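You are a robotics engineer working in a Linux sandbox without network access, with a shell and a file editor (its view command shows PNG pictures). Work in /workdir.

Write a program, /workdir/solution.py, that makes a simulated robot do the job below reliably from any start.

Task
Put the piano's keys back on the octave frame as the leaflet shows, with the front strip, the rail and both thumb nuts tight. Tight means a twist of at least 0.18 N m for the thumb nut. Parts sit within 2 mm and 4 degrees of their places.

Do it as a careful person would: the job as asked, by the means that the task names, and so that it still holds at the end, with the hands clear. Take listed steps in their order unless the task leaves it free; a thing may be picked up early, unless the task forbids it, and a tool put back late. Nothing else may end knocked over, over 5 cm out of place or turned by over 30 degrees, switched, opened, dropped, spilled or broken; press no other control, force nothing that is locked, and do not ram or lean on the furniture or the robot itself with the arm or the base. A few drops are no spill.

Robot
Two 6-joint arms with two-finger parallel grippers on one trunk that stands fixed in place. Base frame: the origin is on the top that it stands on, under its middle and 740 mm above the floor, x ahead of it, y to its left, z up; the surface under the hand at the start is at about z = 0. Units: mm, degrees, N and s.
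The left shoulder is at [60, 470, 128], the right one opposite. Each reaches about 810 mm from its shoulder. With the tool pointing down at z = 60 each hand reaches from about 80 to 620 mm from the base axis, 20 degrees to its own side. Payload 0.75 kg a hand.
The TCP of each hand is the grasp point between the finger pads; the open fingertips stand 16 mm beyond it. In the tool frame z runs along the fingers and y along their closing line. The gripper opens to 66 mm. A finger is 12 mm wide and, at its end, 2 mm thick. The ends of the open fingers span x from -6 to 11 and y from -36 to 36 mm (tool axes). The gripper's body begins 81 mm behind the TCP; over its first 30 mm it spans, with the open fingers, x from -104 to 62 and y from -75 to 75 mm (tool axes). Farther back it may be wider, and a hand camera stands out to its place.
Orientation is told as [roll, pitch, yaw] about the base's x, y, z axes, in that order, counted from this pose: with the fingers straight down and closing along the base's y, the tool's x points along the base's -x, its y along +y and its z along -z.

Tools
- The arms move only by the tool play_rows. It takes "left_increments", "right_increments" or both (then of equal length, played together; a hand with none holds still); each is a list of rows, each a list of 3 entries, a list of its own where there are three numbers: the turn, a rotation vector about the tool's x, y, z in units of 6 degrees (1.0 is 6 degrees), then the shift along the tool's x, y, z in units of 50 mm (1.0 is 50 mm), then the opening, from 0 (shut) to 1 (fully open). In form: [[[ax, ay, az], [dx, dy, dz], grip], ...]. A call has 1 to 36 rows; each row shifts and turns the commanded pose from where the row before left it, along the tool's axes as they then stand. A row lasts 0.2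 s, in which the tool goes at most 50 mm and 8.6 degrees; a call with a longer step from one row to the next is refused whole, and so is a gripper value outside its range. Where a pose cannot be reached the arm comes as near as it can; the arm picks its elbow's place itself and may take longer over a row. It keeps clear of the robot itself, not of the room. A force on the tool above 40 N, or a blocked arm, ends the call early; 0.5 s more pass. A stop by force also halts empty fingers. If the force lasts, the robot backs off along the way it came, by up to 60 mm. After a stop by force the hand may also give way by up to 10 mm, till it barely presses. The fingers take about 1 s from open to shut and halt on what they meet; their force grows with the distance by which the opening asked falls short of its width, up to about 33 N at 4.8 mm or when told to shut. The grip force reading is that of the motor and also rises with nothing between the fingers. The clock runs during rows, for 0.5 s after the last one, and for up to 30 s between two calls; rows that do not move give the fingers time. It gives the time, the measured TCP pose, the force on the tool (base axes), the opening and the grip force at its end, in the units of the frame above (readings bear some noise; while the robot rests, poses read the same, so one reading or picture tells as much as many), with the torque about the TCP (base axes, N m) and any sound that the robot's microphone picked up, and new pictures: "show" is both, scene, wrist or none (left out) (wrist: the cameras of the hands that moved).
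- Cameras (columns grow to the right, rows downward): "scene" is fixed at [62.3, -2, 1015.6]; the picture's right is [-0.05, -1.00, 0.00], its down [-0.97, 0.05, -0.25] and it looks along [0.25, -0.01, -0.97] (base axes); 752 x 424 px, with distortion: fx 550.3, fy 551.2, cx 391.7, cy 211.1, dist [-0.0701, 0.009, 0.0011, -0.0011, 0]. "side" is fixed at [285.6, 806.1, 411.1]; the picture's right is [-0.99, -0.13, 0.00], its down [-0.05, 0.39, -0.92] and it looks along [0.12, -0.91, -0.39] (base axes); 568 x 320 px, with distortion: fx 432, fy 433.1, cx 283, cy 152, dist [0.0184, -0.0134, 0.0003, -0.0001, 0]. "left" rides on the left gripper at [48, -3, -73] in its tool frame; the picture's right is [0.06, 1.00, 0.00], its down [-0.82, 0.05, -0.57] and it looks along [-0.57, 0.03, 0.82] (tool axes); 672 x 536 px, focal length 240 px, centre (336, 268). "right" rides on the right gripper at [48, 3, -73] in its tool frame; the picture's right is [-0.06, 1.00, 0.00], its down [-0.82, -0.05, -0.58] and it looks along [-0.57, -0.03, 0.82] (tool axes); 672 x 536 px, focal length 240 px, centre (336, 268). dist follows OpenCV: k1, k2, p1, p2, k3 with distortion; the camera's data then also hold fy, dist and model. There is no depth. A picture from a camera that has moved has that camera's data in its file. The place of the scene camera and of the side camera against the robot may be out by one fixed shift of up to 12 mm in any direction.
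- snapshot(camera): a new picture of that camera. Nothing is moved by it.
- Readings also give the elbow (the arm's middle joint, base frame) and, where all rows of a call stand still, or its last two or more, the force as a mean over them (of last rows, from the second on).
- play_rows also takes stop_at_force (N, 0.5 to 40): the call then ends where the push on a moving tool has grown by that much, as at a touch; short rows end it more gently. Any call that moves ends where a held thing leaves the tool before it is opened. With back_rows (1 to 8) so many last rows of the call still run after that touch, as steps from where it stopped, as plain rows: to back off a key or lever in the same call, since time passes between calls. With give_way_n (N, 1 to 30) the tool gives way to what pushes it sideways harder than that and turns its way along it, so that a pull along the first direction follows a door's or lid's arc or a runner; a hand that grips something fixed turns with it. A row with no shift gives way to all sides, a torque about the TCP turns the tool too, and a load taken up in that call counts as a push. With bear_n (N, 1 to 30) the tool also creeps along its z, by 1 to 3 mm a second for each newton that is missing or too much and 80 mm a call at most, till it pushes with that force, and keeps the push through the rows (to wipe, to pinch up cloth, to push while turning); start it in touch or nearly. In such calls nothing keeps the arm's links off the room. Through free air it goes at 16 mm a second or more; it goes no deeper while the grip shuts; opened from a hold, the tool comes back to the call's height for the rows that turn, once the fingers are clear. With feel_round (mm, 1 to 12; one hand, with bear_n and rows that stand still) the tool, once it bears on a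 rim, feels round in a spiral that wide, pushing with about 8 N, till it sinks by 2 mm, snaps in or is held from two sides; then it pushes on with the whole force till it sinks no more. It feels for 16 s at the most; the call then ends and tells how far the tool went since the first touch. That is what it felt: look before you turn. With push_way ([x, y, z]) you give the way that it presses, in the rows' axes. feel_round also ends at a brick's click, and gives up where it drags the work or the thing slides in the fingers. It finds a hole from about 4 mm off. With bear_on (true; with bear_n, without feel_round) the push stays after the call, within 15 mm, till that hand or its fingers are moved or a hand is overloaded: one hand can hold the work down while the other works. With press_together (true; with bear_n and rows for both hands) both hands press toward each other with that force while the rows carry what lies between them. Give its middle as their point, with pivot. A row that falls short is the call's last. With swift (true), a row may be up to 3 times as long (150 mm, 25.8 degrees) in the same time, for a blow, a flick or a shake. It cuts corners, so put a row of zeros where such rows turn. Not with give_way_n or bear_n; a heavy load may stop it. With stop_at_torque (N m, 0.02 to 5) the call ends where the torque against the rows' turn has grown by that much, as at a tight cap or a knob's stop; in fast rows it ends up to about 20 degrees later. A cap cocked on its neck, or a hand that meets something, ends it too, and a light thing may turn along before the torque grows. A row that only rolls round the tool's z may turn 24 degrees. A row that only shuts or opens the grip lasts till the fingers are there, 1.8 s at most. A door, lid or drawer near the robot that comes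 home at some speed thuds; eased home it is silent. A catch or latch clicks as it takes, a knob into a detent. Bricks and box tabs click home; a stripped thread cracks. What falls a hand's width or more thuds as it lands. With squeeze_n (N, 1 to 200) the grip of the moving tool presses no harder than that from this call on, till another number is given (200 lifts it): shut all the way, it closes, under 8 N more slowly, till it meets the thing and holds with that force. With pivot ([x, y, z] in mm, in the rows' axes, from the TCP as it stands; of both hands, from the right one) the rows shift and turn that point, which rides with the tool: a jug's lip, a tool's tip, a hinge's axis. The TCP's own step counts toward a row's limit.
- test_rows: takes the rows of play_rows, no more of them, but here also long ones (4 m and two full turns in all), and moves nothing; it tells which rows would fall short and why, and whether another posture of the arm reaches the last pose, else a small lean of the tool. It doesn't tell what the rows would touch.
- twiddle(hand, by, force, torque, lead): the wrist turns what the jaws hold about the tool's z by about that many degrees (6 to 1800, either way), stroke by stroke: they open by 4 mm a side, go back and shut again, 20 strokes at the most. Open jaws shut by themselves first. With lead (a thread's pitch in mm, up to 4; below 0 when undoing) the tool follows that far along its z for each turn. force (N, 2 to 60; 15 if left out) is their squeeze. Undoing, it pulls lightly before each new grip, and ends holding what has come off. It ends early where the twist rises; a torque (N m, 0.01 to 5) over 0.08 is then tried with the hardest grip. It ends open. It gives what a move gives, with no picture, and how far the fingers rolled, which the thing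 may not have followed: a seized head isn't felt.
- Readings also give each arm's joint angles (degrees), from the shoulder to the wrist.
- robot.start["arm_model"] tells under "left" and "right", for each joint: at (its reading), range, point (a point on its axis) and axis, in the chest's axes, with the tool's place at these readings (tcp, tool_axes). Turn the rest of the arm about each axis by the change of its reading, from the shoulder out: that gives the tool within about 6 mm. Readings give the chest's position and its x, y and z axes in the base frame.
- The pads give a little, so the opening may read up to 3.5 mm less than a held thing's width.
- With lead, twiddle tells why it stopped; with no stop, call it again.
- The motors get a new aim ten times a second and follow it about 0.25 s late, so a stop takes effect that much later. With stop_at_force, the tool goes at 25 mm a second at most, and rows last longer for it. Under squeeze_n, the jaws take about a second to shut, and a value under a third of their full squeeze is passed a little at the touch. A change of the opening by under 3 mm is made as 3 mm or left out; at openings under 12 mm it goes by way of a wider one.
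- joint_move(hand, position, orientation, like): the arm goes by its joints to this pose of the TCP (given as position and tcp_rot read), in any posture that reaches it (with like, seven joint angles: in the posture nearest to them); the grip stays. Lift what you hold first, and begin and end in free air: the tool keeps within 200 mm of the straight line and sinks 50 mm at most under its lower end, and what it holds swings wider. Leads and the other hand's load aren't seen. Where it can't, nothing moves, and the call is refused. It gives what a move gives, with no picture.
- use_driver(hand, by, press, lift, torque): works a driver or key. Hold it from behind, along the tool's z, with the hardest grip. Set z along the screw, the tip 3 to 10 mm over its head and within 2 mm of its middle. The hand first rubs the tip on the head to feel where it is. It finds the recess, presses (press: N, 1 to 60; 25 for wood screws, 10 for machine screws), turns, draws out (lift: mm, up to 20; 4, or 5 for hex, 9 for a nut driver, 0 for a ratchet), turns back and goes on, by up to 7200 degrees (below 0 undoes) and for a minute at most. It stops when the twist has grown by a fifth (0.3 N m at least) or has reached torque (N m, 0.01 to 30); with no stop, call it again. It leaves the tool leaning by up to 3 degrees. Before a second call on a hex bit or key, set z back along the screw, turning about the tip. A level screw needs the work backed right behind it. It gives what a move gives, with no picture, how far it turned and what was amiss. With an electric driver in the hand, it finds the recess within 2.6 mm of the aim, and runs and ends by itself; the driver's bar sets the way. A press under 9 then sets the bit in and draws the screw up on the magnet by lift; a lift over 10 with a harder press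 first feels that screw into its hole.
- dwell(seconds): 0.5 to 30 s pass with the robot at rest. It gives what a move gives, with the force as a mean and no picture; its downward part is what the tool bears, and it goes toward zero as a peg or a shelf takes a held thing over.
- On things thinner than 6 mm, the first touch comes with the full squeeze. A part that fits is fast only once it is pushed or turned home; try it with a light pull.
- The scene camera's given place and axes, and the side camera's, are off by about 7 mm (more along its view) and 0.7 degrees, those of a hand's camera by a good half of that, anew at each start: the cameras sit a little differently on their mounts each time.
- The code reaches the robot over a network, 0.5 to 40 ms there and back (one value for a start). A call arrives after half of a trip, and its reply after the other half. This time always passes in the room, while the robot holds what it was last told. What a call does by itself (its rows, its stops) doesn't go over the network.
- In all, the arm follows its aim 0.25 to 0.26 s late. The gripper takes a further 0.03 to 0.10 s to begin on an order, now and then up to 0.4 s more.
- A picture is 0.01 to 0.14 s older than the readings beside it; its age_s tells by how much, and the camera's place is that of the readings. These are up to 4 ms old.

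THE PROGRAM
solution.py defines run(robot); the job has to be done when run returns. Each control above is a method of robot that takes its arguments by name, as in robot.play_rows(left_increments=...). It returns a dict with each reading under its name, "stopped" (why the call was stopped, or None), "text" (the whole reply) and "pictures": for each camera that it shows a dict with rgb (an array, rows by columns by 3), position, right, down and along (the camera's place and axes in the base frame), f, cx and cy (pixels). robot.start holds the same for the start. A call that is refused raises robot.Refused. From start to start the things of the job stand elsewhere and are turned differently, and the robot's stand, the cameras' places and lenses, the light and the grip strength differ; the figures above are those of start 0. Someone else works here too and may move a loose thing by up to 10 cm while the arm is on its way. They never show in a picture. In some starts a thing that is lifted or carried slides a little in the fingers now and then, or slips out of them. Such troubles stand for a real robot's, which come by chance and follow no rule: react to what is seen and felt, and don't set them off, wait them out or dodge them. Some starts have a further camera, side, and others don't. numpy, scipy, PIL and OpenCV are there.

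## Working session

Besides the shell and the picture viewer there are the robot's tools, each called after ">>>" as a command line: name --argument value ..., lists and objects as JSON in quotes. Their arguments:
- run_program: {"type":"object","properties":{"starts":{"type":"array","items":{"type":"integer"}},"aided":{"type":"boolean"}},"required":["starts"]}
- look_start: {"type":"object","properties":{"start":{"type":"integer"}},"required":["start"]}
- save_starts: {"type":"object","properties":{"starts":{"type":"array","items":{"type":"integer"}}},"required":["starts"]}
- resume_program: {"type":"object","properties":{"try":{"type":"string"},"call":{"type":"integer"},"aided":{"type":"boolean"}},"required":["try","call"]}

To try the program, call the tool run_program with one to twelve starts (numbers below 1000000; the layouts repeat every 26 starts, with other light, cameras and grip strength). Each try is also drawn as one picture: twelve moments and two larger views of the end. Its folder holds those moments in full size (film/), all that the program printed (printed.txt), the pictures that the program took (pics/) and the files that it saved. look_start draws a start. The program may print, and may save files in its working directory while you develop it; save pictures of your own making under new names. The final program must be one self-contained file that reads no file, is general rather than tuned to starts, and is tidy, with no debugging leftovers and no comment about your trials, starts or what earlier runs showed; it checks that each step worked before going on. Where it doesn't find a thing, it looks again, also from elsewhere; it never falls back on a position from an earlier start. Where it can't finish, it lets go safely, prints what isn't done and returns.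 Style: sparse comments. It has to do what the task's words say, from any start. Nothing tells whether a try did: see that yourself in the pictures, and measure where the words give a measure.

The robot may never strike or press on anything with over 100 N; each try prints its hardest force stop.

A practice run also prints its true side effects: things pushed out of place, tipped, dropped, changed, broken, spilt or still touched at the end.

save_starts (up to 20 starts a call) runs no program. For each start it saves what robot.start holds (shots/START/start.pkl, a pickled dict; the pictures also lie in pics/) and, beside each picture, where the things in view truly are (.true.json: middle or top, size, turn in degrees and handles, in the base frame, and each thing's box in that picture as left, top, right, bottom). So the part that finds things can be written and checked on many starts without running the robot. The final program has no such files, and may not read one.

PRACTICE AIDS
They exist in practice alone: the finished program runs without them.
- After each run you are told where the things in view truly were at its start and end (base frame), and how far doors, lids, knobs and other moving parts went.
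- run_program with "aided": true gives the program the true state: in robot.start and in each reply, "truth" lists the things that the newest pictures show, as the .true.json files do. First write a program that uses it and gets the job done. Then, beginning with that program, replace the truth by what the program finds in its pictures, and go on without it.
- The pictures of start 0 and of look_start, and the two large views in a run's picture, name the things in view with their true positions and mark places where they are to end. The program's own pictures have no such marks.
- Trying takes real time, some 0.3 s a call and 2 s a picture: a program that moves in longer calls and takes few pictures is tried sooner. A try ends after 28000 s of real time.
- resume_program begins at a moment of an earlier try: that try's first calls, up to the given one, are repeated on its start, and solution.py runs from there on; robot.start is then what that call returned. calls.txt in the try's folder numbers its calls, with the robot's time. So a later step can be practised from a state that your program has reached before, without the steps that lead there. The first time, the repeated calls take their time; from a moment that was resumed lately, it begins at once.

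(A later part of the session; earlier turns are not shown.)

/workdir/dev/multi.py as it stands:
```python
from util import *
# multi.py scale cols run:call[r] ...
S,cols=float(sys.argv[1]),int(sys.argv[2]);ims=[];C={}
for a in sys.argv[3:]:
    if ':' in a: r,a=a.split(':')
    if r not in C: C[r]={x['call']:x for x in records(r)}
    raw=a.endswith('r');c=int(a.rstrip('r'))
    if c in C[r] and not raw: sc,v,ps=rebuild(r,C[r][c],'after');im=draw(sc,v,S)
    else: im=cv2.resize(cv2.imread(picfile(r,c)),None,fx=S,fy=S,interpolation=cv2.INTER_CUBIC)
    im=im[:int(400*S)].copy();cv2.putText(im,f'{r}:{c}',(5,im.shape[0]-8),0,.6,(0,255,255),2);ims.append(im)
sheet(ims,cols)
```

```bash
cd /workdir && python dev/multi.py 0.85 3 022_52:258 263 301 306 336 374 022_55:333 341 022_62:103
```

```text
[ WARN:0@0.590] global loadsave.cpp:275 findDecoder imread_(''): can't open/read file: check file path/integrity
Traceback (most recent call last):
  File "/workdir/dev/multi.py", line 9, in <module>
    else: im=cv2.resize(cv2.imread(picfile(r,c)),None,fx=S,fy=S,interpolation=cv2.INTER_CUBIC)
             ~~~~~~~~~~^^^^^^^^^^^^^^^^^^^^^^^^^^^^^^^^^^^^^^^^^^^^^^^^^^^^^^^^^^^^^^^^^^^^^^^
cv2.error: OpenCV(4.12.0) /io/opencv/modules/imgproc/src/resize.cpp:4208: error: (-215:Assertion failed) !ssize.empty() in function 'resize'
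```

```bash
cd /workdir; ls; wc -l src/*.py; cat src/a_geometry.py src/b_arm.py
```

```text
__pycache__
build.sh
dev
ex.py
kin.py
piano.py
pics
runs
shots
solution.py
src
start0
tmp
  244 src/a_geometry.py
  182 src/b_arm.py
  181 src/c_view.py
  159 src/d_scene.py
  151 src/e_search.py
  103 src/f_plan.py
  305 src/g_job.py
 1325 total
"""Puts a piano octave back together with two arms and their hand cameras.

A model of the frame and the parts is fitted to the edges in each picture. That
gives the parts' poses and the arms' true joint angles, and steers each part onto
its pins. Units: mm and degrees.
"""
import copy
import itertools

import cv2
import numpy as np
from scipy.linalg import block_diag
from scipy.optimize import linear_sum_assignment
from scipy.spatial.transform import Rotation


class Trouble(Exception):
    """A step did not work out."""


class Lost(Trouble):
    """A thing is not to be found, so trying again is of no use."""


# ---------------------------------------------------------------- poses

def pose(p=(0, 0, 0), rotation=np.eye(3)):
    T = np.eye(4)
    T[:3, :3], T[:3, 3] = rotation, p
    return T


def shift(x=0.0, y=0.0, z=0.0):
    return pose((x, y, z))


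def rotvec(v):
    return Rotation.from_rotvec(v, degrees=True).as_matrix()


def turn(x=0.0, y=0.0, z=0.0):
    return pose(rotation=rotvec((x, y, z)))


def angles(rotation):
    return Rotation.from_matrix(rotation[:3, :3]).as_rotvec(degrees=True)


def heading(T):
    return np.degrees(np.arctan2(T[1, 0], T[0, 0]))


def apply(T, points):
    return np.asarray(points, float) @ T[:3, :3].T + T[:3, 3]


def nudged(T, twist, centre):
    """T shifted, and turned about centre, along the base axes."""
    return pose(centre + twist[:3], rotvec(twist[3:])) @ pose(-centre) @ T


inv, norm = np.linalg.inv, np.linalg.norm
DOWN = turn(y=180)


# ---------------------------------------------------------------- the things

# Colour, and how much its hue and its lightness vary.
PAINTS = {
    'mat': (50, 84, 55, 0.1, 0.45), 'table': (115, 150, 185, 0.06, 0.3),
    'finger': (55, 55, 58, 0.07, 0.5), 'felt': (145, 42, 45, 0.18, 0.35),
    'plate': (80, 77, 80, 0.06, 0.45), 'plate side': (32, 30, 30, 0.1, 0.3),
    'wood': (226, 205, 162, 0.05, 0.17), 'wood side': (125, 104, 62, 0.1, 0.3),
    'white': (233, 233, 226, 0.045, 0.16), 'white side': (155, 155, 150, 0.06, 0.3),
    'black': (50, 49, 48, 0.07, 0.3), 'hole': (45, 35, 20, 0.1, 0.4),
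    'black front': (95, 90, 65, 0.2, 0.5), 'gloss': (95, 90, 65, 0.2, 0.5),
    'brass': (135, 103, 6, 0.2, 0.35), 'brass side': (70, 60, 5, 0.2, 0.35),
    'brown': (150, 100, 72, 0.11, 0.4), 'brown side': (85, 47, 17, 0.1, 0.3),
    'steel': (180, 182, 178, 0.05, 0.3),
    'C': (200, 70, 70, 0.1, 0.2), 'D': (230, 145, 95, 0.1, 0.2), 'E': (222, 195, 75, 0.1, 0.2),
    'F': (90, 162, 95, 0.1, 0.2), 'G': (75, 112, 190, 0.1, 0.2), 'A': (125, 85, 172, 0.1, 0.2),
    'B': (215, 155, 185, 0.1, 0.2)}
PAINT = {name: i for i, name in enumerate(PAINTS)}
COLOURS = np.log(np.array(list(PAINTS.values()))[:, :3] + 25.0)
DISTINCT = ~np.eye(len(PAINTS), dtype=bool)
for first, second in [('wood', 'wood side'), ('white side', 'wood side'), ('mat', 'plate side'), ('mat', 'brass side'),
                      *(('gloss', name) for name in PAINTS if name != 'black')]:
    DISTINCT[PAINT[first], PAINT[second]] = DISTINCT[PAINT[second], PAINT[first]] = False
# Edges between dark paints are often lost in gloss or shade, so they say less about a match.
TELLING = np.where(np.maximum.outer(COLOURS.max(1), COLOURS.max(1)) > np.log(160), 1, 0.3)
TELLING[PAINT['plate'], PAINT['plate side']] = TELLING[PAINT['plate side'], PAINT['plate']] = 0.1
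PLATE, WOOD, WHITE = ('plate', 'plate side'), ('wood', 'wood side'), ('white', 'white side')


class Shape:
    """Boxes (x0, x1, y0, y1, z0, z1) and upright cylinders (x, y, r, z0, z1),
    each followed by the paints of its top and its sides."""

    def __init__(self, boxes, cylinders=()):
        self.boxes = np.sort(np.reshape([b[:6] for b in boxes], (-1, 3, 2)), axis=2)
        self.cylinders = np.reshape([c[:5] for c in cylinders], (-1, 5))
        self.paints = np.array([[PAINT[p] for p in s[-2:]] for s in (*boxes, *cylinders)])
        solids = [self.box_edges(box) for box in self.boxes] + [self.rims(*c) for c in self.cylinders]
        self.solids = [edges[:, :3] for edges in solids]
        self.points, self.ways, lengths = np.split(np.vstack(solids), [3, 6], axis=1)
        # Points with low lots are used first, so short edges get more than their share.
        self.lots = np.arange(len(lengths)) * 0.618034 % 1 * np.where(lengths[:, 0] < 30, 0.45, 1)
        self.low, self.high = self.points.min(0), self.points.max(0)
        self.centre = (self.low + self.high) / 2

    @staticmethod
    def box_edges(box):
        """Rows of point, direction and length of its edge."""
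        rows = []
        for axis, length in enumerate(np.ptp(box, axis=1)):
            lines = list(box)
            lines[axis] = np.linspace(*box[axis], 2 * int(length / 1.2) + 3)[1::2]
            points = np.moveaxis(np.stack(np.meshgrid(*lines, indexing='ij'), -1), axis, 2).reshape(-1, 3)
            rows.append(np.c_[points, np.tile([*np.eye(3)[axis], length], (len(points), 1))])
        return np.vstack(rows)

    @staticmethod
    def rims(x, y, r, *levels):
        a = np.tile(np.linspace(0, 2 * np.pi, int(5 * r) + 2, endpoint=False), 2)
        return np.c_[x + r * np.cos(a), y + r * np.sin(a), np.repeat(levels, len(a) // 2),
                     -np.sin(a), np.cos(a), 0 * a, 6.3 * r + 0 * a]

    def cast(self, T, eye, rays):
        """Depth and paint of what each ray meets, with the shape at pose T."""
        depth, paint = np.full(len(rays), np.inf), np.zeros(len(rays), int)
        eye, rays = apply(inv(T), eye), rays @ T[:3, :3]
        rays = np.where(abs(rays) < 1e-9, 1e-9, rays)
        a, b = (self.low - 0.2 - eye) / rays, (self.high + 0.2 - eye) / rays
        near = np.minimum(a, b).max(1) < np.maximum(a, b).min(1)
        if not near.any():
            return depth, paint
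        d = rays[near].T
        a, b = ((self.boxes[..., k] - eye)[..., None] / d for k in (0, 1))
        enter, leave = np.minimum(a, b), np.maximum(a, b).min(1)
        x, y, r, z0, z1 = (self.cylinders - [*eye[:2], 0, eye[2], eye[2]]).T[..., None]
        slope, middle = d[0] ** 2 + d[1] ** 2, d[0] * x + d[1] * y
        half = np.sqrt(np.maximum(middle ** 2 - slope * (x * x + y * y - r * r), 0))
        wall = np.vstack([enter[:, :2].max(1), (middle - half) / slope])
        lid = np.vstack([enter[:, 2], np.minimum(z0 / d[2], z1 / d[2])])
        leave = np.vstack([leave, np.minimum((middle + half) / slope, np.maximum(z0 / d[2], z1 / d[2]))])
        hit = np.maximum(wall, lid)
        hit[(hit >= leave) | (hit < 0)] = np.inf
        first = hit.argmin(0), np.arange(d.shape[1])
        depth[near] = hit[first]
        sideways = wall[first] > lid[first]
        if abs(T[2, 1]) > 0.7:
            sideways = ~sideways
        paint[near] = self.paints[first[0], sideways.astype(int)]
        return depth, paint

    def distance(self, points):
        """From the nearest of these points."""
        p = points[:, None]
        x, y, r, z0, z1 = self.cylinders.T
        to_boxes = np.maximum(self.boxes[..., 0] - p, p - self.boxes[..., 1])
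        to_cylinders = np.dstack([np.hypot(p[..., 0] - x, p[..., 1] - y) - r,
                                  np.maximum(z0 - p[..., 2], p[..., 2] - z1)])
        return min(norm(d.clip(0), axis=2).min(initial=np.inf) for d in (to_boxes, to_cylinders))


# Frame coordinates: x to the back, y to the left, z from the table.
MAT_TOP, PLATE_TOP, FELT_TOP, BACK_PIN_TOP, FRONT_PIN_TOP = 12.0, 25.7, 36.2, 63.7, 46.5
BLOCK_TOP, POST_TOP, STUD_TOP = 47.9, 57.0, 82.5
BACK_PINS_X, STUD_X, STUD_Y, SLOT_X = 93.1, 66.3, 104.0, -102.8
NOTES = 'C', 'C#', 'D', 'D#', 'E', 'F', 'F#', 'G', 'G#', 'A', 'A#', 'B'
PIN_Y = dict(zip(NOTES, [75.2 - 14.1 * i for i in range(5)] + [5 - 13.41 * i for i in range(7)]))
WHITES = 'CDEFGAB'
HEAD_Y = {note: (3 - i) * 23.5 - PIN_Y[note] for i, note in enumerate(WHITES)}
DOT_X = -168.6


def frame_shape():
    boxes = [(-113.1, 113.9, -117.7, 117.7, MAT_TOP, PLATE_TOP, *PLATE)]
    cylinders = []
    for x in (-71.45, -16.5, 93.3):
        boxes += [(x - 10.9, x + 10.9, -85.7, 85.7, PLATE_TOP, 34.2, *WOOD),
                  (x - 8.75, x + 8.75, -84.7, 84.7, 34.2, FELT_TOP, 'felt', 'felt')]
    for s in (-1, 1):
        boxes += [(x0, x1, s * y0, s * y1, PLATE_TOP, BLOCK_TOP, *PLATE) for x0, x1, y0, y1 in
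                  ((-112.4, -88.3, 106.6, 115.7), (-112.4, -110, 96.4, 106.6), (-95.6, -88.3, 96.4, 106.6))]
        cylinders += [(STUD_X, s * STUD_Y, 8.5, PLATE_TOP, POST_TOP, *PLATE),
                      (STUD_X, s * STUD_Y, 2.8, POST_TOP, STUD_TOP, 'steel', 'steel')]
    return Shape(boxes, cylinders)


def white_shape(note):
    """Like every key, with its origin under the hole for the back pin."""
    y, w = HEAD_Y[note], 6.6 if note in 'CDE' else 6.3
    return Shape([(-184.7, -134.5, y - 11.3, y + 11.3, 0, 18.2, *WOOD),
                  (-134.5, 15, -w, w, 0, 18.2, *WOOD),
                  (-185.7, -184.7, y - 11.3, y + 11.3, 0, 18.2, *WHITE),
                  (-186.2, -134.5, y - 11.3, y + 11.3, 18.2, 19.8, *WHITE),
                  (-134.5, -44.9, -w, w, 18.2, 19.8, *WHITE)],
                 [(0, 0, 2.25, 18, 18.22, 'hole', 'hole'), (DOT_X, y, 8.3, 19.6, 19.82, note, note)])


SHAPES = {note: white_shape(note) for note in WHITES}
SHAPES.update(
    frame=frame_shape(),
    black=Shape([(-132.8, 15, -6.3, 6.3, 0, 18.2, *WOOD),
                 (-132.8, -47.1, -6.6, 6.6, 18.2, 18.3, 'gloss', 'gloss'),
                 (-132.8, -127.7, -5.5, 5.5, 18.3, 18.4, 'black front', 'black front'),
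                 (-127.7, -47.1, -4.45, 4.45, 18.3, 31.2, 'black', 'gloss')],
                [(0, 0, 2.25, 18, 18.22, 'hole', 'hole')]),
    strip=Shape([(-105.8, 105.8, -5.8, 5.8, 0, 25.8, 'brown', 'brown side')]),
    rail=Shape([(-116, 116, -14, 14, 2, 14.1, *PLATE)],
               [(x, 0, 3.3, 13.9, 14.12, 'hole', 'hole') for x in (-STUD_Y, STUD_Y)]),
    nut=Shape([], [(0, 0, 7.5, 0, 6.6, 'brass side', 'brass side'), (0, 0, 14, 6.6, 16.9, 'brass', 'brass side'),
                   (0, 0, 12.7, 16.9, 18, 'brass', 'brass'), (0, 0, 3.2, 17.8, 18.02, 'hole', 'hole')]))
PINS = Shape([(x - 2, x + 2, -78, 78, FELT_TOP, top, 'steel', 'steel')
              for x, top in ((-71.4, FRONT_PIN_TOP), (-16.4, FRONT_PIN_TOP), (BACK_PINS_X, BACK_PIN_TOP))])


class Part:
    def __init__(self, kind, place):
        self.kind = kind
        self.place = place      # its pose in the base, or in its carrier
        self.carrier = None     # an arm or the frame
        self.home = None        # where it last lay flat
        self.misfits = np.zeros(len(WHITES))    # how unlike each white key it has looked

    @property
    def shape(self):
        return SHAPES[self.kind]

    @property
    def pose(self):
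        return self.place if self.carrier is None else self.carrier.pose @ self.place

    @property
    def centre(self):
        return apply(self.pose, self.shape.centre)

    def attach(self, carrier):
        T = self.pose
        self.carrier = carrier
        self.place = T if carrier is None else inv(carrier.pose) @ T


# ---------------------------------------------------------------- the arms

FINGER_TIP, FULL_GAP = 16.0, 66.0
TIP = np.array([5, 0, FINGER_TIP])
JOINTS = [0, 1, 3, 4, 5, 6]
EASY_POSTURE = 40, 10, 80, 0, 90, 40
JOINT_MARGIN = np.array([4, 3, 3, 4, 3, 3])
STRAIGHTEST_ELBOW = 18
DEAD_BAND = 0.25, 0.55, 0.4, 0.15, 0.15, 0.2


def camera_pose(picture):
    axes = np.array([picture['right'], picture['down'], picture['along']]).T
    return pose(picture['position'], Rotation.from_matrix(axes).as_matrix())


class Arm:
    """One arm. Poses are true ones: those of the joint readings plus their offsets."""

    def __init__(self, robot, side):
        self.robot, self.side = robot, side
        self.sign = 1 if side == 'left' else -1
        start = robot.start
        model = start['arm_model'][side]
        self.chest = pose(start['chest position'], np.array(start['chest axes']).T)
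        self.axes, self.pivots, self.zero, self.limits = (
            np.array(model[key], float)[JOINTS] for key in ('axis', 'point', 'at', 'range'))
        self.limits[2, 0] = STRAIGHTEST_ELBOW
        self.axes /= norm(self.axes, axis=1, keepdims=True)
        self.home = pose(model['tcp'], Rotation.from_matrix(np.array(model['tool_axes']).T).as_matrix())
        self.offset = np.zeros(6)
        self.read(start)
        self.command = self.q.copy()
        self.opening = 1.0
        self.read_mount = inv(self.forward(self.q)[0]) @ camera_pose(start['pictures'][side])
        self.mount = self.read_mount
        self.last_seen = self.pose
        # Each joint stops short of its aim by a sag, and by a dead band against its way.
        self.lag = np.c_[np.zeros(6), DEAD_BAND]
        self.lag_doubt = np.tile(np.diag([0.1, 0.03]), (6, 1, 1))

    def forward(self, q):
        """The tool's pose, and its shift and turn for a degree of each joint."""
        T, axes, pivots = self.chest, [], []
        for axis, pivot, R in zip(self.axes, self.pivots, rotvec(self.axes * (q - self.zero)[:, None])):
            axes.append(T[:3, :3] @ axis)
            pivots.append(apply(T, pivot))
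            T = T @ pose(pivot - R @ pivot, R)
        T = T @ self.home
        return T, np.c_[np.radians(np.cross(axes, T[:3, 3] - pivots)), axes].T

    def inverse(self, goal, q):
        q = np.array(q, float)
        for _ in range(40):
            T, J = self.forward(q)
            step = np.linalg.solve(J, np.r_[goal[:3, 3] - T[:3, 3], angles(goal @ inv(T))])
            size = abs(step).max()
            q += step * min(1, 15 / max(size, 1e-9))
            if size < 1e-3:
                return q
        return None

    def read(self, reply):
        R = Rotation.from_euler('xyz', reply[self.side + '_tcp_rot'], degrees=True).as_matrix()
        q = np.array(reply[self.side + '_joint angles'])[JOINTS]
        fine = self.inverse(pose(reply[self.side + '_position'], R) @ DOWN, q)
        self.q = q if fine is None else fine
        self.gap = reply[self.side + '_finger_gap']

    @property
    def pose(self):
        return self.forward(self.q + self.offset)[0]

    @property
    def strain(self):
        """How far the command lies beyond the tool."""
        return (self.forward(self.command)[0] - self.forward(self.q)[0])[:3, 3]

    def reach(self, goal, margins=1):
        """The joint readings that put the tool at this pose, or None."""
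        q = self.inverse(goal, EASY_POSTURE)
        if q is None:
            return None
        q = (q - self.offset + 180) % 360 - 180
        room = np.minimum(q - self.limits[:, 0], self.limits[:, 1] - q)
        return q if (room > JOINT_MARGIN * margins).all() else None

    def drawn_in(self, T):
        """The pose, shifted toward the shoulder till the arm reaches it."""
        inward = np.r_[self.pivots[0, :2] - T[:2, 3], 0]
        tries = (pose(inward / norm(inward) * distance) @ T for distance in range(0, 80, 4))
        return next((U for U in tries if self.reach(U) is not None), T)

    def move(self, *goals, step=30, **how):
        """Takes the tool along straight lines through these poses, and eases into the last."""
        path = [self.q]
        for goal in goals:
            first, last = path[-1], self.reach(goal)
            if last is None:
                raise Trouble(f'the {self.side} arm cannot reach {goal[:3, 3].round()}')
            start = self.forward(first + self.offset)[0][:3, 3]
            count = int(max(norm(goal[:3, 3] - start) / step, norm(last - first) / 10)) + 1
            shares = np.arange(1, count + 1) / count
            if goal is goals[-1]:
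                shares = np.r_[0, shares][:-1]
                shares = np.r_[shares[1:], 1 - (1 - shares[-1]) * np.array([0.6, 0.3, 0.1, 0])]
            for t in shares:
                q = first + t * (last - first) + self.offset
                T = pose(start + t * (goal[:3, 3] - start), self.forward(q)[0][:3, :3])
                straight = self.inverse(T, q)
                path.append((q if straight is None else straight) - self.offset)
        return self.follow(path[1:], **how)

    def follow(self, path, touching=False, **how):
        """Aims beyond each posture of the path by the joints' lag, and learns that lag."""
        start, way, aims = self.q, np.zeros(6), []
        for before, q in zip([start] + path, path):
            way = np.clip(way + (q - before) / 0.05, -1, 1)
            aims.append(q + self.lag[:, 0] + self.lag[:, 1] * way)
        reply = self.play(aims + aims[-1:], **how)
        self.lag_doubt += np.diag([1e-3 + (norm(self.q - start) / 60) ** 2, 1e-4])
        if not touching:
            beyond = self.command - self.q - self.lag[:, 0]
            way = np.where((abs(way) < 1) & (abs(beyond) > self.lag[:, 1]), np.sign(beyond), way)
            h = np.c_[np.ones(6), way]
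            surprise = self.command - self.q - (h * self.lag).sum(1)
            spread = np.einsum('jab,jb->ja', self.lag_doubt, h)
            gain = spread / ((h * spread).sum(1, keepdims=True) + 0.006) * (abs(way[:, None]) == 1)
            self.lag += gain * surprise[:, None]
            self.lag[:, 1] = self.lag[:, 1].clip(0.03, 1.2)
            self.lag_doubt -= gain[:, :, None] * spread[:, None]
        return reply

    def play(self, aims, gap=None, **how):
        self.opening = self.opening if gap is None else gap / FULL_GAP
        rows, T = [], self.forward(self.command)[0]
        for aim in aims:
            goal = self.forward(aim)[0]
            parts = int(max(norm(angles(inv(T) @ goal)) / 8.4, norm(goal[:3, 3] - T[:3, 3]) / 48)) + 1
            for left in range(parts, 0, -1):
                step = inv(T) @ goal
                turning, shifting = angles(step) / left, step[:3, 3] / left
                rows.append([(turning / 6).tolist(), (shifting / 50).tolist(), self.opening])
                T = T @ pose(shifting, rotvec(turning))
        reply = self.send(rows, **how)
        self.command = aims[-1]
        return reply

    def send(self, rows, **how):
        for i in range(0, len(rows), 36):
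            try:
                reply = self.robot.play_rows(**{self.side + '_increments': rows[i:i + 36]}, **how)
            except self.robot.Refused as refusal:
                raise Trouble(f'a move was refused: {refusal}')
            self.read(reply)
            if reply['stopped'] or 'out of reach' in reply['text']:
                self.command = self.q.copy()
                raise Trouble(f'the {self.side} arm stopped: {reply["stopped"] or "out of reach"}')
        return reply

    def roll(self, angle, step=20):
        """Turns the tool about its z by the last joint alone. Returns the torque that this leaves."""
        count = int(abs(angle) / step) + 1
        turns = [angle / count / 6] * count + [0] * 3
        reply = self.send([[[0, 0, float(t)], [0, 0, 0], self.opening] for t in turns])
        self.command = self.command - [0, 0, 0, 0, 0, self.sign * angle]
        return -self.pose[:3, 2] @ reply[self.side + '_torque']

    def steer(self, point, aside, yaw, drop=0.0):
        """A small step down. The wrist alone, whose joints stick least, adds a shift of the
        point and a turn about it."""
        tool, J = self.forward(self.q + self.offset)
        moves = J[:3] + np.radians(np.cross(J[3:].T, point - tool[:3, 3])).T
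        step = np.linalg.solve(J, [0, 0, -drop, 0, 0, 0])
        step[3:] += np.linalg.solve(np.vstack([moves[:2], J[5]])[:, 3:], [*aside[:2], yaw])
        count = int(abs(drop) / 4) + 1
        self.play([self.command + step * (i + 1) / count for i in range(count)])

    def set_fingers(self, gap, **how):
        self.play([self.command] * 2, gap=gap, **how)
```

```bash
cd /workdir; cat src/c_view.py src/d_scene.py
```

```text
# ---------------------------------------------------------------- pictures

# The outline of a finger as its camera sees it: (x, y beyond the pad, z) in the tool's axes.
FINGER = np.array([(-36, 12, -70), (-36, 8.5, -50), (0.1, -0.1, 15.2), (10.1, 0.2, 16.2),
                   (18, 23.4, -29.5), (25, 23.4, -40), (25, 300, -40), (-36, 300, -70)])
FINGER_EDGES = np.array([(FINGER[3], (15, 14.5, -12)), (FINGER[2], FINGER[3]), ((-6, 1.6, -1), FINGER[2])])


class View:
    def __init__(self, arm, picture):
        self.arm = arm
        q = arm.inverse(camera_pose(picture) @ inv(arm.read_mount), arm.q)
        if q is not None:
            arm.q = q
        self.T = arm.pose @ arm.mount
        self.f, self.middle = picture['f'], np.array([picture['cx'] - 0.5, picture['cy'] + 0.2])
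        rgb = picture['rgb'].astype(np.float32)
        self.size = np.array(rgb.shape[1::-1])
        self.log = np.log(cv2.GaussianBlur(rgb, (0, 0), 0.7) + 25)
        self.light = cv2.GaussianBlur((rgb / 255) ** 1.5, (0, 0), 0.7)
        self.gap = arm.gap
        self.mask_fingers()

    def mask_fingers(self):
        mask = np.zeros(self.size[::-1], np.uint8)
        for s in (-1, 1):
            finger = (FINGER + [0, self.gap / 2, 0]) * [1, s, 1]
            outline = self.project(finger, self.arm.mount)[0].astype(np.int32)
            cv2.fillPoly(mask, [outline], 1)
        mask[[0, -1]] = mask[:, [0, -1]] = 1
        self.clear = cv2.dilate(mask, np.ones((7, 7), np.uint8)) == 0

    def without(self, things):
        """This view with the things blanked out."""
        mask = self.clear.astype(np.uint8)
        for thing in things:
            camera = inv(thing.pose) @ self.T
            for uv, depth in (self.project(points, camera) for points in thing.shape.solids):
                if (depth > 10).any():
                    cv2.fillConvexPoly(mask, cv2.convexHull(uv[depth > 10].astype(np.int32)), 0)
        other = copy.copy(self)
        other.clear = mask > 0
        return other

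    def project(self, points, T=None):
        c = apply(inv(self.T if T is None else T), points)
        return self.middle + self.f * c[:, :2] / np.maximum(c[:, 2:], 1), c[:, 2]

    def shows(self, uv):
        x, y = np.clip(uv, 0, self.size - 1).astype(int).T
        return self.clear[y, x]

    def rays(self, uv):
        return np.c_[(uv - self.middle) / self.f, np.ones(len(uv))] @ self.T[:3, :3].T

    def colours(self, points):
        """The colour at each point of a grid, and whether it is in sight."""
        uv = self.project(points.reshape(-1, 3))[0]
        spots = uv.reshape(*points.shape[:2], 2).clip(-9, 9999).astype(np.float32)
        return cv2.remap(self.log, spots, None, cv2.INTER_LINEAR), self.shows(uv).reshape(points.shape[:2])

    def likeness(self, points, name):
        colours, shown = self.colours(points)
        off = colours - COLOURS[PAINT[name]]
        hue, light = PAINTS[name][3:]
        distance = ((off[..., ::2] - off[..., 1:2]) ** 2).sum(2) / hue ** 2 + (off.mean(2) / light) ** 2
        return (shown / (1 + (distance / 7) ** 2)).astype(np.float32)

    def outline(self, points, ways, T=None):
        """Pixels, edge normals, depths, pixels per mm, and how a point's shift moves its edge."""
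        T = self.T if T is None else T
        uv, depth = self.project(points, T)
        along = (self.project(points + 0.1 * ways, T)[0] - uv) / 0.1
        scale = norm(along, axis=1) + 1e-9
        normal = along[:, ::-1] * [1, -1] / scale[:, None]
        slope = np.c_[self.f * normal, -(normal * (uv - self.middle)).sum(1)] @ T[:3, :3].T
        return uv, normal, depth, scale, slope / np.maximum(depth, 1)[:, None]

    def gradients(self, image, uv, normal, steps):
        spots = (uv[:, None] + steps[:, None] * normal[:, None]
                 + np.array([-1.5, 0, 1.5])[:, None, None, None] * (normal[:, ::-1] * [1, -1])[:, None])
        spots = spots.reshape(3 * len(uv), -1, 2).astype(np.float32)
        values = cv2.remap(image, spots, None, cv2.INTER_LINEAR, borderMode=cv2.BORDER_REPLICATE)
        values = values.reshape(3, len(uv), -1, 3).mean(0)
        return values[:, 2:] - values[:, :-2]

    def edge_scores(self, uv, normal, paint_a, paint_b, steps):
        """How much the inner steps along each normal look like an edge from paint b to paint a."""
        hue = np.eye(3) - 0.7 / 3
        seen = self.gradients(self.log, uv, normal, steps) @ hue
        expected = (COLOURS[paint_a] - COLOURS[paint_b]) @ hue
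        score = np.einsum('nkc,nc->nk', seen, expected / norm(expected, axis=1, keepdims=True))
        return score * np.maximum(score, 0) / (norm(seen, axis=2) + 1e-4)

    def find_edges(self, uv, normal, paint_a, paint_b, reach):
        """How far along its normal each edge lies, and how clear it is."""
        steps, each = np.arange(-reach - 1.5, reach + 1.6, 0.5), np.arange(len(uv))
        score = self.edge_scores(uv, normal, paint_a, paint_b, steps)
        seen = self.gradients(self.light, uv, normal, steps)
        steps = steps[1:-1]
        k = (score * np.exp(-0.5 * (steps / reach) ** 2))[:, 2:-2].argmax(1) + 2
        strength = score[each, k]
        peak = np.einsum('nkc,nc->nk', seen, seen[each, k])
        for _ in range(2):
            k = k + (peak[each, k + 1] > peak[each, k]) - (peak[each, k - 1] > peak[each, k])
            k = np.clip(k, 1, len(steps) - 2)
        a, b, c = (peak[each, k + i] for i in (-1, 0, 1))
        found = steps[k] + 0.5 * np.clip(0.5 * (a - c) / np.minimum(a - 2 * b + c, -1e-12), -1, 1)
        return found, np.clip((strength - 0.015) / 0.06, 0, 1)

    def rough_step(self, uv, normal, paint_a, paint_b, J, doubt, reach=40):
        """Samples the doubt for the step that brings the most edges near their like."""
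        scores = self.edge_scores(uv, normal, paint_a, paint_b, np.arange(-reach - 1, reach + 2))
        scores = np.tanh(scores / 0.2).astype(np.float32)
        scores[:, [0, -1]] = 0
        root = np.linalg.cholesky(doubt)
        J = J @ root
        # Edges that alone tell of some direction count for more.
        leverage = (J * np.linalg.solve(J.T @ J + 100 * np.eye(len(root)), J.T).T).sum(1) ** 0.7
        draws = np.random.default_rng(0).normal(size=(1200, len(root)))
        draws[0] = 0

        def fittest(tries, blur):
            k = np.clip(np.round(J @ tries.T).astype(int) + reach, 0, 2 * reach)
            merit = leverage @ np.take_along_axis(cv2.GaussianBlur(scores, (15, 1), blur), k, 1)
            return tries[np.argsort(-merit / (1 + (tries ** 2).sum(1) / 150))[:12]]

        best = draws[:1]
        for spread, blur in ((1.5, 2.5), (0.8, 2.2), (0.4, 1.8), (0.2, 1.2)):
            best = fittest(best[np.arange(len(draws)) % len(best)] + spread * draws, blur)
        for way in np.tile(np.linalg.eigh(J.T @ J)[1].T[-6:], (2, 1)):
            best = fittest(best[0] + np.linspace(-4, 4, 161)[:, None] * way, 1.5)
        return root @ fittest(best[0] + 0.08 * draws, 0.8)[0]


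def solve_edges(J, found, weight, prior, sofar, reach):
    """Robust least squares for the step that moves the model's edges onto the found ones."""
    step = np.zeros(J.shape[1])
    noise = max(1.2, reach / 2)
    for i in range(7):
        width = max(0.5, reach / 1.5 / 1.3 ** i)
        w = weight / (1 + ((found - J @ step) / width) ** 2) ** 2 / noise ** 2
        information = J.T @ (J * w[:, None]) + prior
        step = np.linalg.solve(information, J.T @ (w * found) - prior @ sofar)
    return step, information, (abs(found - J @ step) < 1) * (weight > 0.1)


def twist_columns(slope, points, centre):
    return np.c_[slope, np.radians(np.cross(points - centre, slope))]


def calibrate_mount(view):
    """Finds where the camera sits on its hand, from the fingertips against the table."""
    points, ways = [], []
    for s in (-1, 1):
        for a, b in (FINGER_EDGES + [0, view.gap / 2, 0]) * [1, s, 1]:
            points.append(a + np.linspace(0.2, 0.8, 10)[:, None] * (b - a))
            ways.append(np.tile(s * (b - a) / norm(b - a), (10, 1)))
    points, ways = np.vstack(points), np.vstack(ways)
    start = view.arm.read_mount
    blue = view.log[..., 2] - 0.7 * view.log[..., 0]
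    normal = view.outline(points, ways, start)[1]
    tries = np.mgrid[-13:13:21j, -13:13:21j, -13:13:21j].reshape(3, -1).T
    uv = view.project((points - tries[:, None]).reshape(-1, 3), start)[0].reshape(len(tries), -1, 2)
    outside, inside = (blue[tuple(np.round(uv + d * normal).astype(int).T[::-1])] for d in (3, -3))
    x = np.r_[tries[(outside - inside).mean(0).argmax()], 0, 0, 0]
    prior = np.diag(np.array([4, 4, 4, 0.35, 0.35, 0.35]) ** -2.0) * 0.1
    table, finger = (np.full(len(points), PAINT[name]) for name in ('table', 'finger'))
    for reach in (5, 3, 2):
        mount = nudged(start, x, start[:3, 3])
        uv, normal, _, _, slope = view.outline(points, ways, mount)
        found, weight = view.find_edges(uv, normal, table, finger, reach)
        J = -twist_columns(slope, points, mount[:3, 3])
        step, _, good = solve_edges(J, found, weight, prior, x, reach)
        x += step
    if good.mean() < 0.7:
        return False
    view.arm.mount = nudged(start, x, start[:3, 3])
    return True


# ---------------------------------------------------------------- the model of the scene

# How far a part may be from where it is believed: shifts and turns in its carrier's axes.
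LYING = 3, 3, 0.1, 0.05, 0.05, 2
STANDING = 0.3, 0.3, 0.01, 0.01, 0.01, 0.08
SEATED = 0.3, 0.3, 0.3, 0.2, 0.2, 0.15
HELD = 0.3, 0.2, 0.25, 0.3, 1.5, 0.2
JUST_TAKEN = 2, 0.6, 1.2, 0.7, 2, 0.5
SLID = 6, 1.5, 4, 2, 6, 1.5
JUST_SEATED = 0.7, 0.7, 3, 1.5, 1.5, 0.3
ASKEW = 3, 3, 9, 4, 4, 2
GOOD_MATCH = 0.6
OFFSET_SPREAD = np.array([1, 1, 1, 3, 3, 3.0])


class Scene:
    def __init__(self, arms):
        self.arms = arms
        self.frame = Part('frame', shift(x=300))
        self.mat, self.green = None, np.zeros((0, 3))
        self.parts = []
        # Covariance of both arms' joint offsets and of the whole layout's x, y and heading.
        self.doubt = np.diag(np.r_[OFFSET_SPREAD, OFFSET_SPREAD, 100, 100, 30] ** 2)

    def missing(self, kind):
        kinds = WHITES if kind in WHITES else [kind]
        return sum(STOCK[k] for k in kinds) > sum(p.kind in kinds for p in self.parts)

    def on_mat(self, points, margin=0.0):
        if self.mat is None:
            return np.ones(len(points), bool)
        place, half = self.mat
        return (abs(apply(inv(place), points)[:, :2]) < half + margin).all(1)

    def cast(self, view, uv, things):
        """Depth, paint and thing (-1 for the ground) at these pixels."""
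        eye, rays = view.T[:3, 3], view.rays(uv)
        fall = np.maximum(-rays[:, 2], 1e-3)
        mat = self.on_mat(eye + rays * ((eye[2] - MAT_TOP) / fall)[:, None])
        depth = (eye[2] - MAT_TOP * mat + 0.5) / fall
        paint, owner = np.where(mat, PAINT['mat'], PAINT['table']), np.full(len(uv), -1)
        for i, thing in enumerate(things):
            d, p = thing.shape.cast(thing.pose, eye, rays)
            nearer = d < depth
            depth[nearer], paint[nearer], owner[nearer] = d[nearer], p[nearer], i
        return depth, paint, owner

    def edges(self, view, things):
        """Points on the edges that the picture should show."""
        poses = [thing.pose for thing in things]
        points = np.vstack([apply(T, t.shape.points) for t, T in zip(things, poses)])
        ways = np.vstack([t.shape.ways @ T[:3, :3].T for t, T in zip(things, poses)])
        owner = np.repeat(np.arange(len(things)), [len(t.shape.lots) for t in things])
        lots = np.concatenate([t.shape.lots for t in things])
        uv, normal, depth, scale, slope = view.outline(points, ways)
        k = np.flatnonzero((depth > 20) & view.shows(uv) & (scale > 0.2) & (lots < scale * 0.3))
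        spots = uv[k] + np.array([0.3, -0.3, 1.7, -1.7])[:, None, None] * normal[k]
        met, paint, _ = (a.reshape(4, -1) for a in self.cast(view, spots.reshape(-1, 2), things))
        shown = ((abs(met[:2].min(0) - depth[k]) < 0.012 * depth[k])
                 & DISTINCT[paint[0], paint[1]] & (paint[:2] == paint[2:]).all(0))
        k = k[shown]
        return points[k], slope[k], owner[k], (uv[k], normal[k], paint[0, shown], paint[1, shown])

    def things_for(self, view):
        return [self.frame] + [p for p in self.parts if p.carrier in (None, self.frame, view.arm)]

    def drift(self, arm):
        """The offsets change as the arm moves. Returns where they are in the covariance."""
        own = slice(0, 6) if arm is self.arms[0] else slice(6, 12)
        moved, keep = inv(arm.last_seen) @ arm.pose, np.ones(15)
        noise = 0.001 + (norm(moved[:3, 3]) + 3 * norm(angles(moved))) / 3e3
        keep[own] = np.sqrt(1 - noise / (noise + OFFSET_SPREAD ** 2))
        self.doubt *= np.outer(keep, keep)
        self.doubt[own, own] += np.diag((1 - keep[own] ** 2) * OFFSET_SPREAD ** 2)
        arm.offset = arm.offset * keep[own]
        arm.last_seen = arm.pose
        return own

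    def fit(self, view, free=None, things=None, frame_shift=(0, 0, 0), rough=True, learn=True):
        """Moves the arm's offsets and the things until their edges lie on the picture's. Those in
        free may move by as much as it gives. Returns how well each thing in sight matches, 0 to 1."""
        arm, frame, free = view.arm, self.frame, free or {}
        things = things or self.things_for(view)
        own = self.drift(arm)
        usual = {None: LYING, frame: SEATED, arm: HELD}
        spreads = [free.get(t, STANDING if t is frame else usual[t.carrier]) for t in things]
        doubt = block_diag(self.doubt, np.diag(np.ravel(spreads) ** 2))
        prior, x = inv(doubt), np.zeros(len(doubt))
        offsets, centre = [a.offset for a in self.arms], frame.centre
        places = {thing: thing.place for thing in things + self.parts}
        blocks = {thing: slice(15 + 6 * i, 21 + 6 * i) for i, thing in enumerate(things)}
        pivots = {t: TIP if t.carrier is arm else apply(t.place, t.shape.centre) for t in things}
        standing = np.array([thing.carrier is not arm for thing in things])

        def assume(x):
            for a, offset, change in zip(self.arms, offsets, (x[:6], x[6:12])):
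                a.offset = offset + change
            layout = nudged(np.eye(4), np.r_[x[12:14], 0, 0, 0, x[14]], centre)
            for thing, place in places.items():
                if thing in blocks:
                    place = nudged(place, x[blocks[thing]], pivots[thing])
                thing.place = place if thing.carrier else layout @ place
            view.T = arm.pose @ arm.mount
            return layout

        def linearised():
            assume(x)
            points, slope, owner, edges = self.edges(view, things)
            tool, joints = arm.forward(arm.q + arm.offset)
            J = np.zeros((len(points), len(x)))
            J[:, own] = -twist_columns(slope, points, tool[:3, 3]) @ joints * standing[owner, None]
            J[:, 12:15] = twist_columns(slope, points, centre)[:, [0, 1, 5]] * standing[owner, None]
            crosswise = np.zeros(len(points), bool)
            for i, thing in enumerate(things):
                k = owner == i
                crosswise[k] = np.greater(*abs(slope[k] @ thing.pose[:3, :3]).T[[0, 1]])
                T = thing.carrier.pose if thing.carrier else np.eye(4)
                J[k, blocks[thing]] = twist_columns(slope[k] @ T[:3, :3], apply(inv(T), points[k]), pivots[thing])
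                if thing.carrier is frame:
                    J[k, blocks[frame]] = twist_columns(slope[k], points[k], frame.centre)
            return J, owner, crosswise, edges

        x[[15, 16, 20]] = frame_shift
        for thing in [None] * rough + [thing for thing in free if thing is not frame]:
            J, owner, _, edges = linearised()
            k = np.flatnonzero(owner == things.index(thing) if thing else standing[owner])
            k, block = k[::len(k) // 400 + 1], blocks.get(thing, slice(0, 21))
            if len(k) > 10:
                x[block] += view.rough_step(*(e[k] for e in edges), J[k, block], doubt[block, block])
        for reach in (6, 4, 2.5, 2):
            J, owner, crosswise, edges = linearised()
            if len(J) < 12:
                assume(0 * x)
                return {}
            step, information, good = solve_edges(J, *view.find_edges(*edges, reach), prior, x, reach)
            x += step
        match, weight = {}, TELLING[edges[2], edges[3]]
        for i, thing in enumerate(things):
            its = np.array([t is thing or (t.carrier is thing and t not in free) for t in things])[owner] * weight
            if its.sum() >= 6:
                slack = 10 if thing is frame else 1
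                ways = (0.2 + (good @ (its * k) + slack) / (its @ k + slack) for k in (crosswise, ~crosswise))
                match[thing] = min(good @ its / its.sum(), *ways)
        weight *= standing[owner]
        if good @ weight < 0.55 * weight.sum():
            x[:15] = 0
            match = {thing: share for thing, share in match.items() if thing.carrier is arm}
        elif learn:
            self.doubt = inv(information)[:15, :15]
        for thing in things:
            if match.get(thing, 0) < GOOD_MATCH or (thing.carrier is frame and thing not in free):
                x[blocks[thing]] = 0
        x[17:20] = 0
        layout = assume(x)
        self.green = apply(layout, self.green)
        self.mat = self.mat and (layout @ self.mat[0], self.mat[1])
        return match
```

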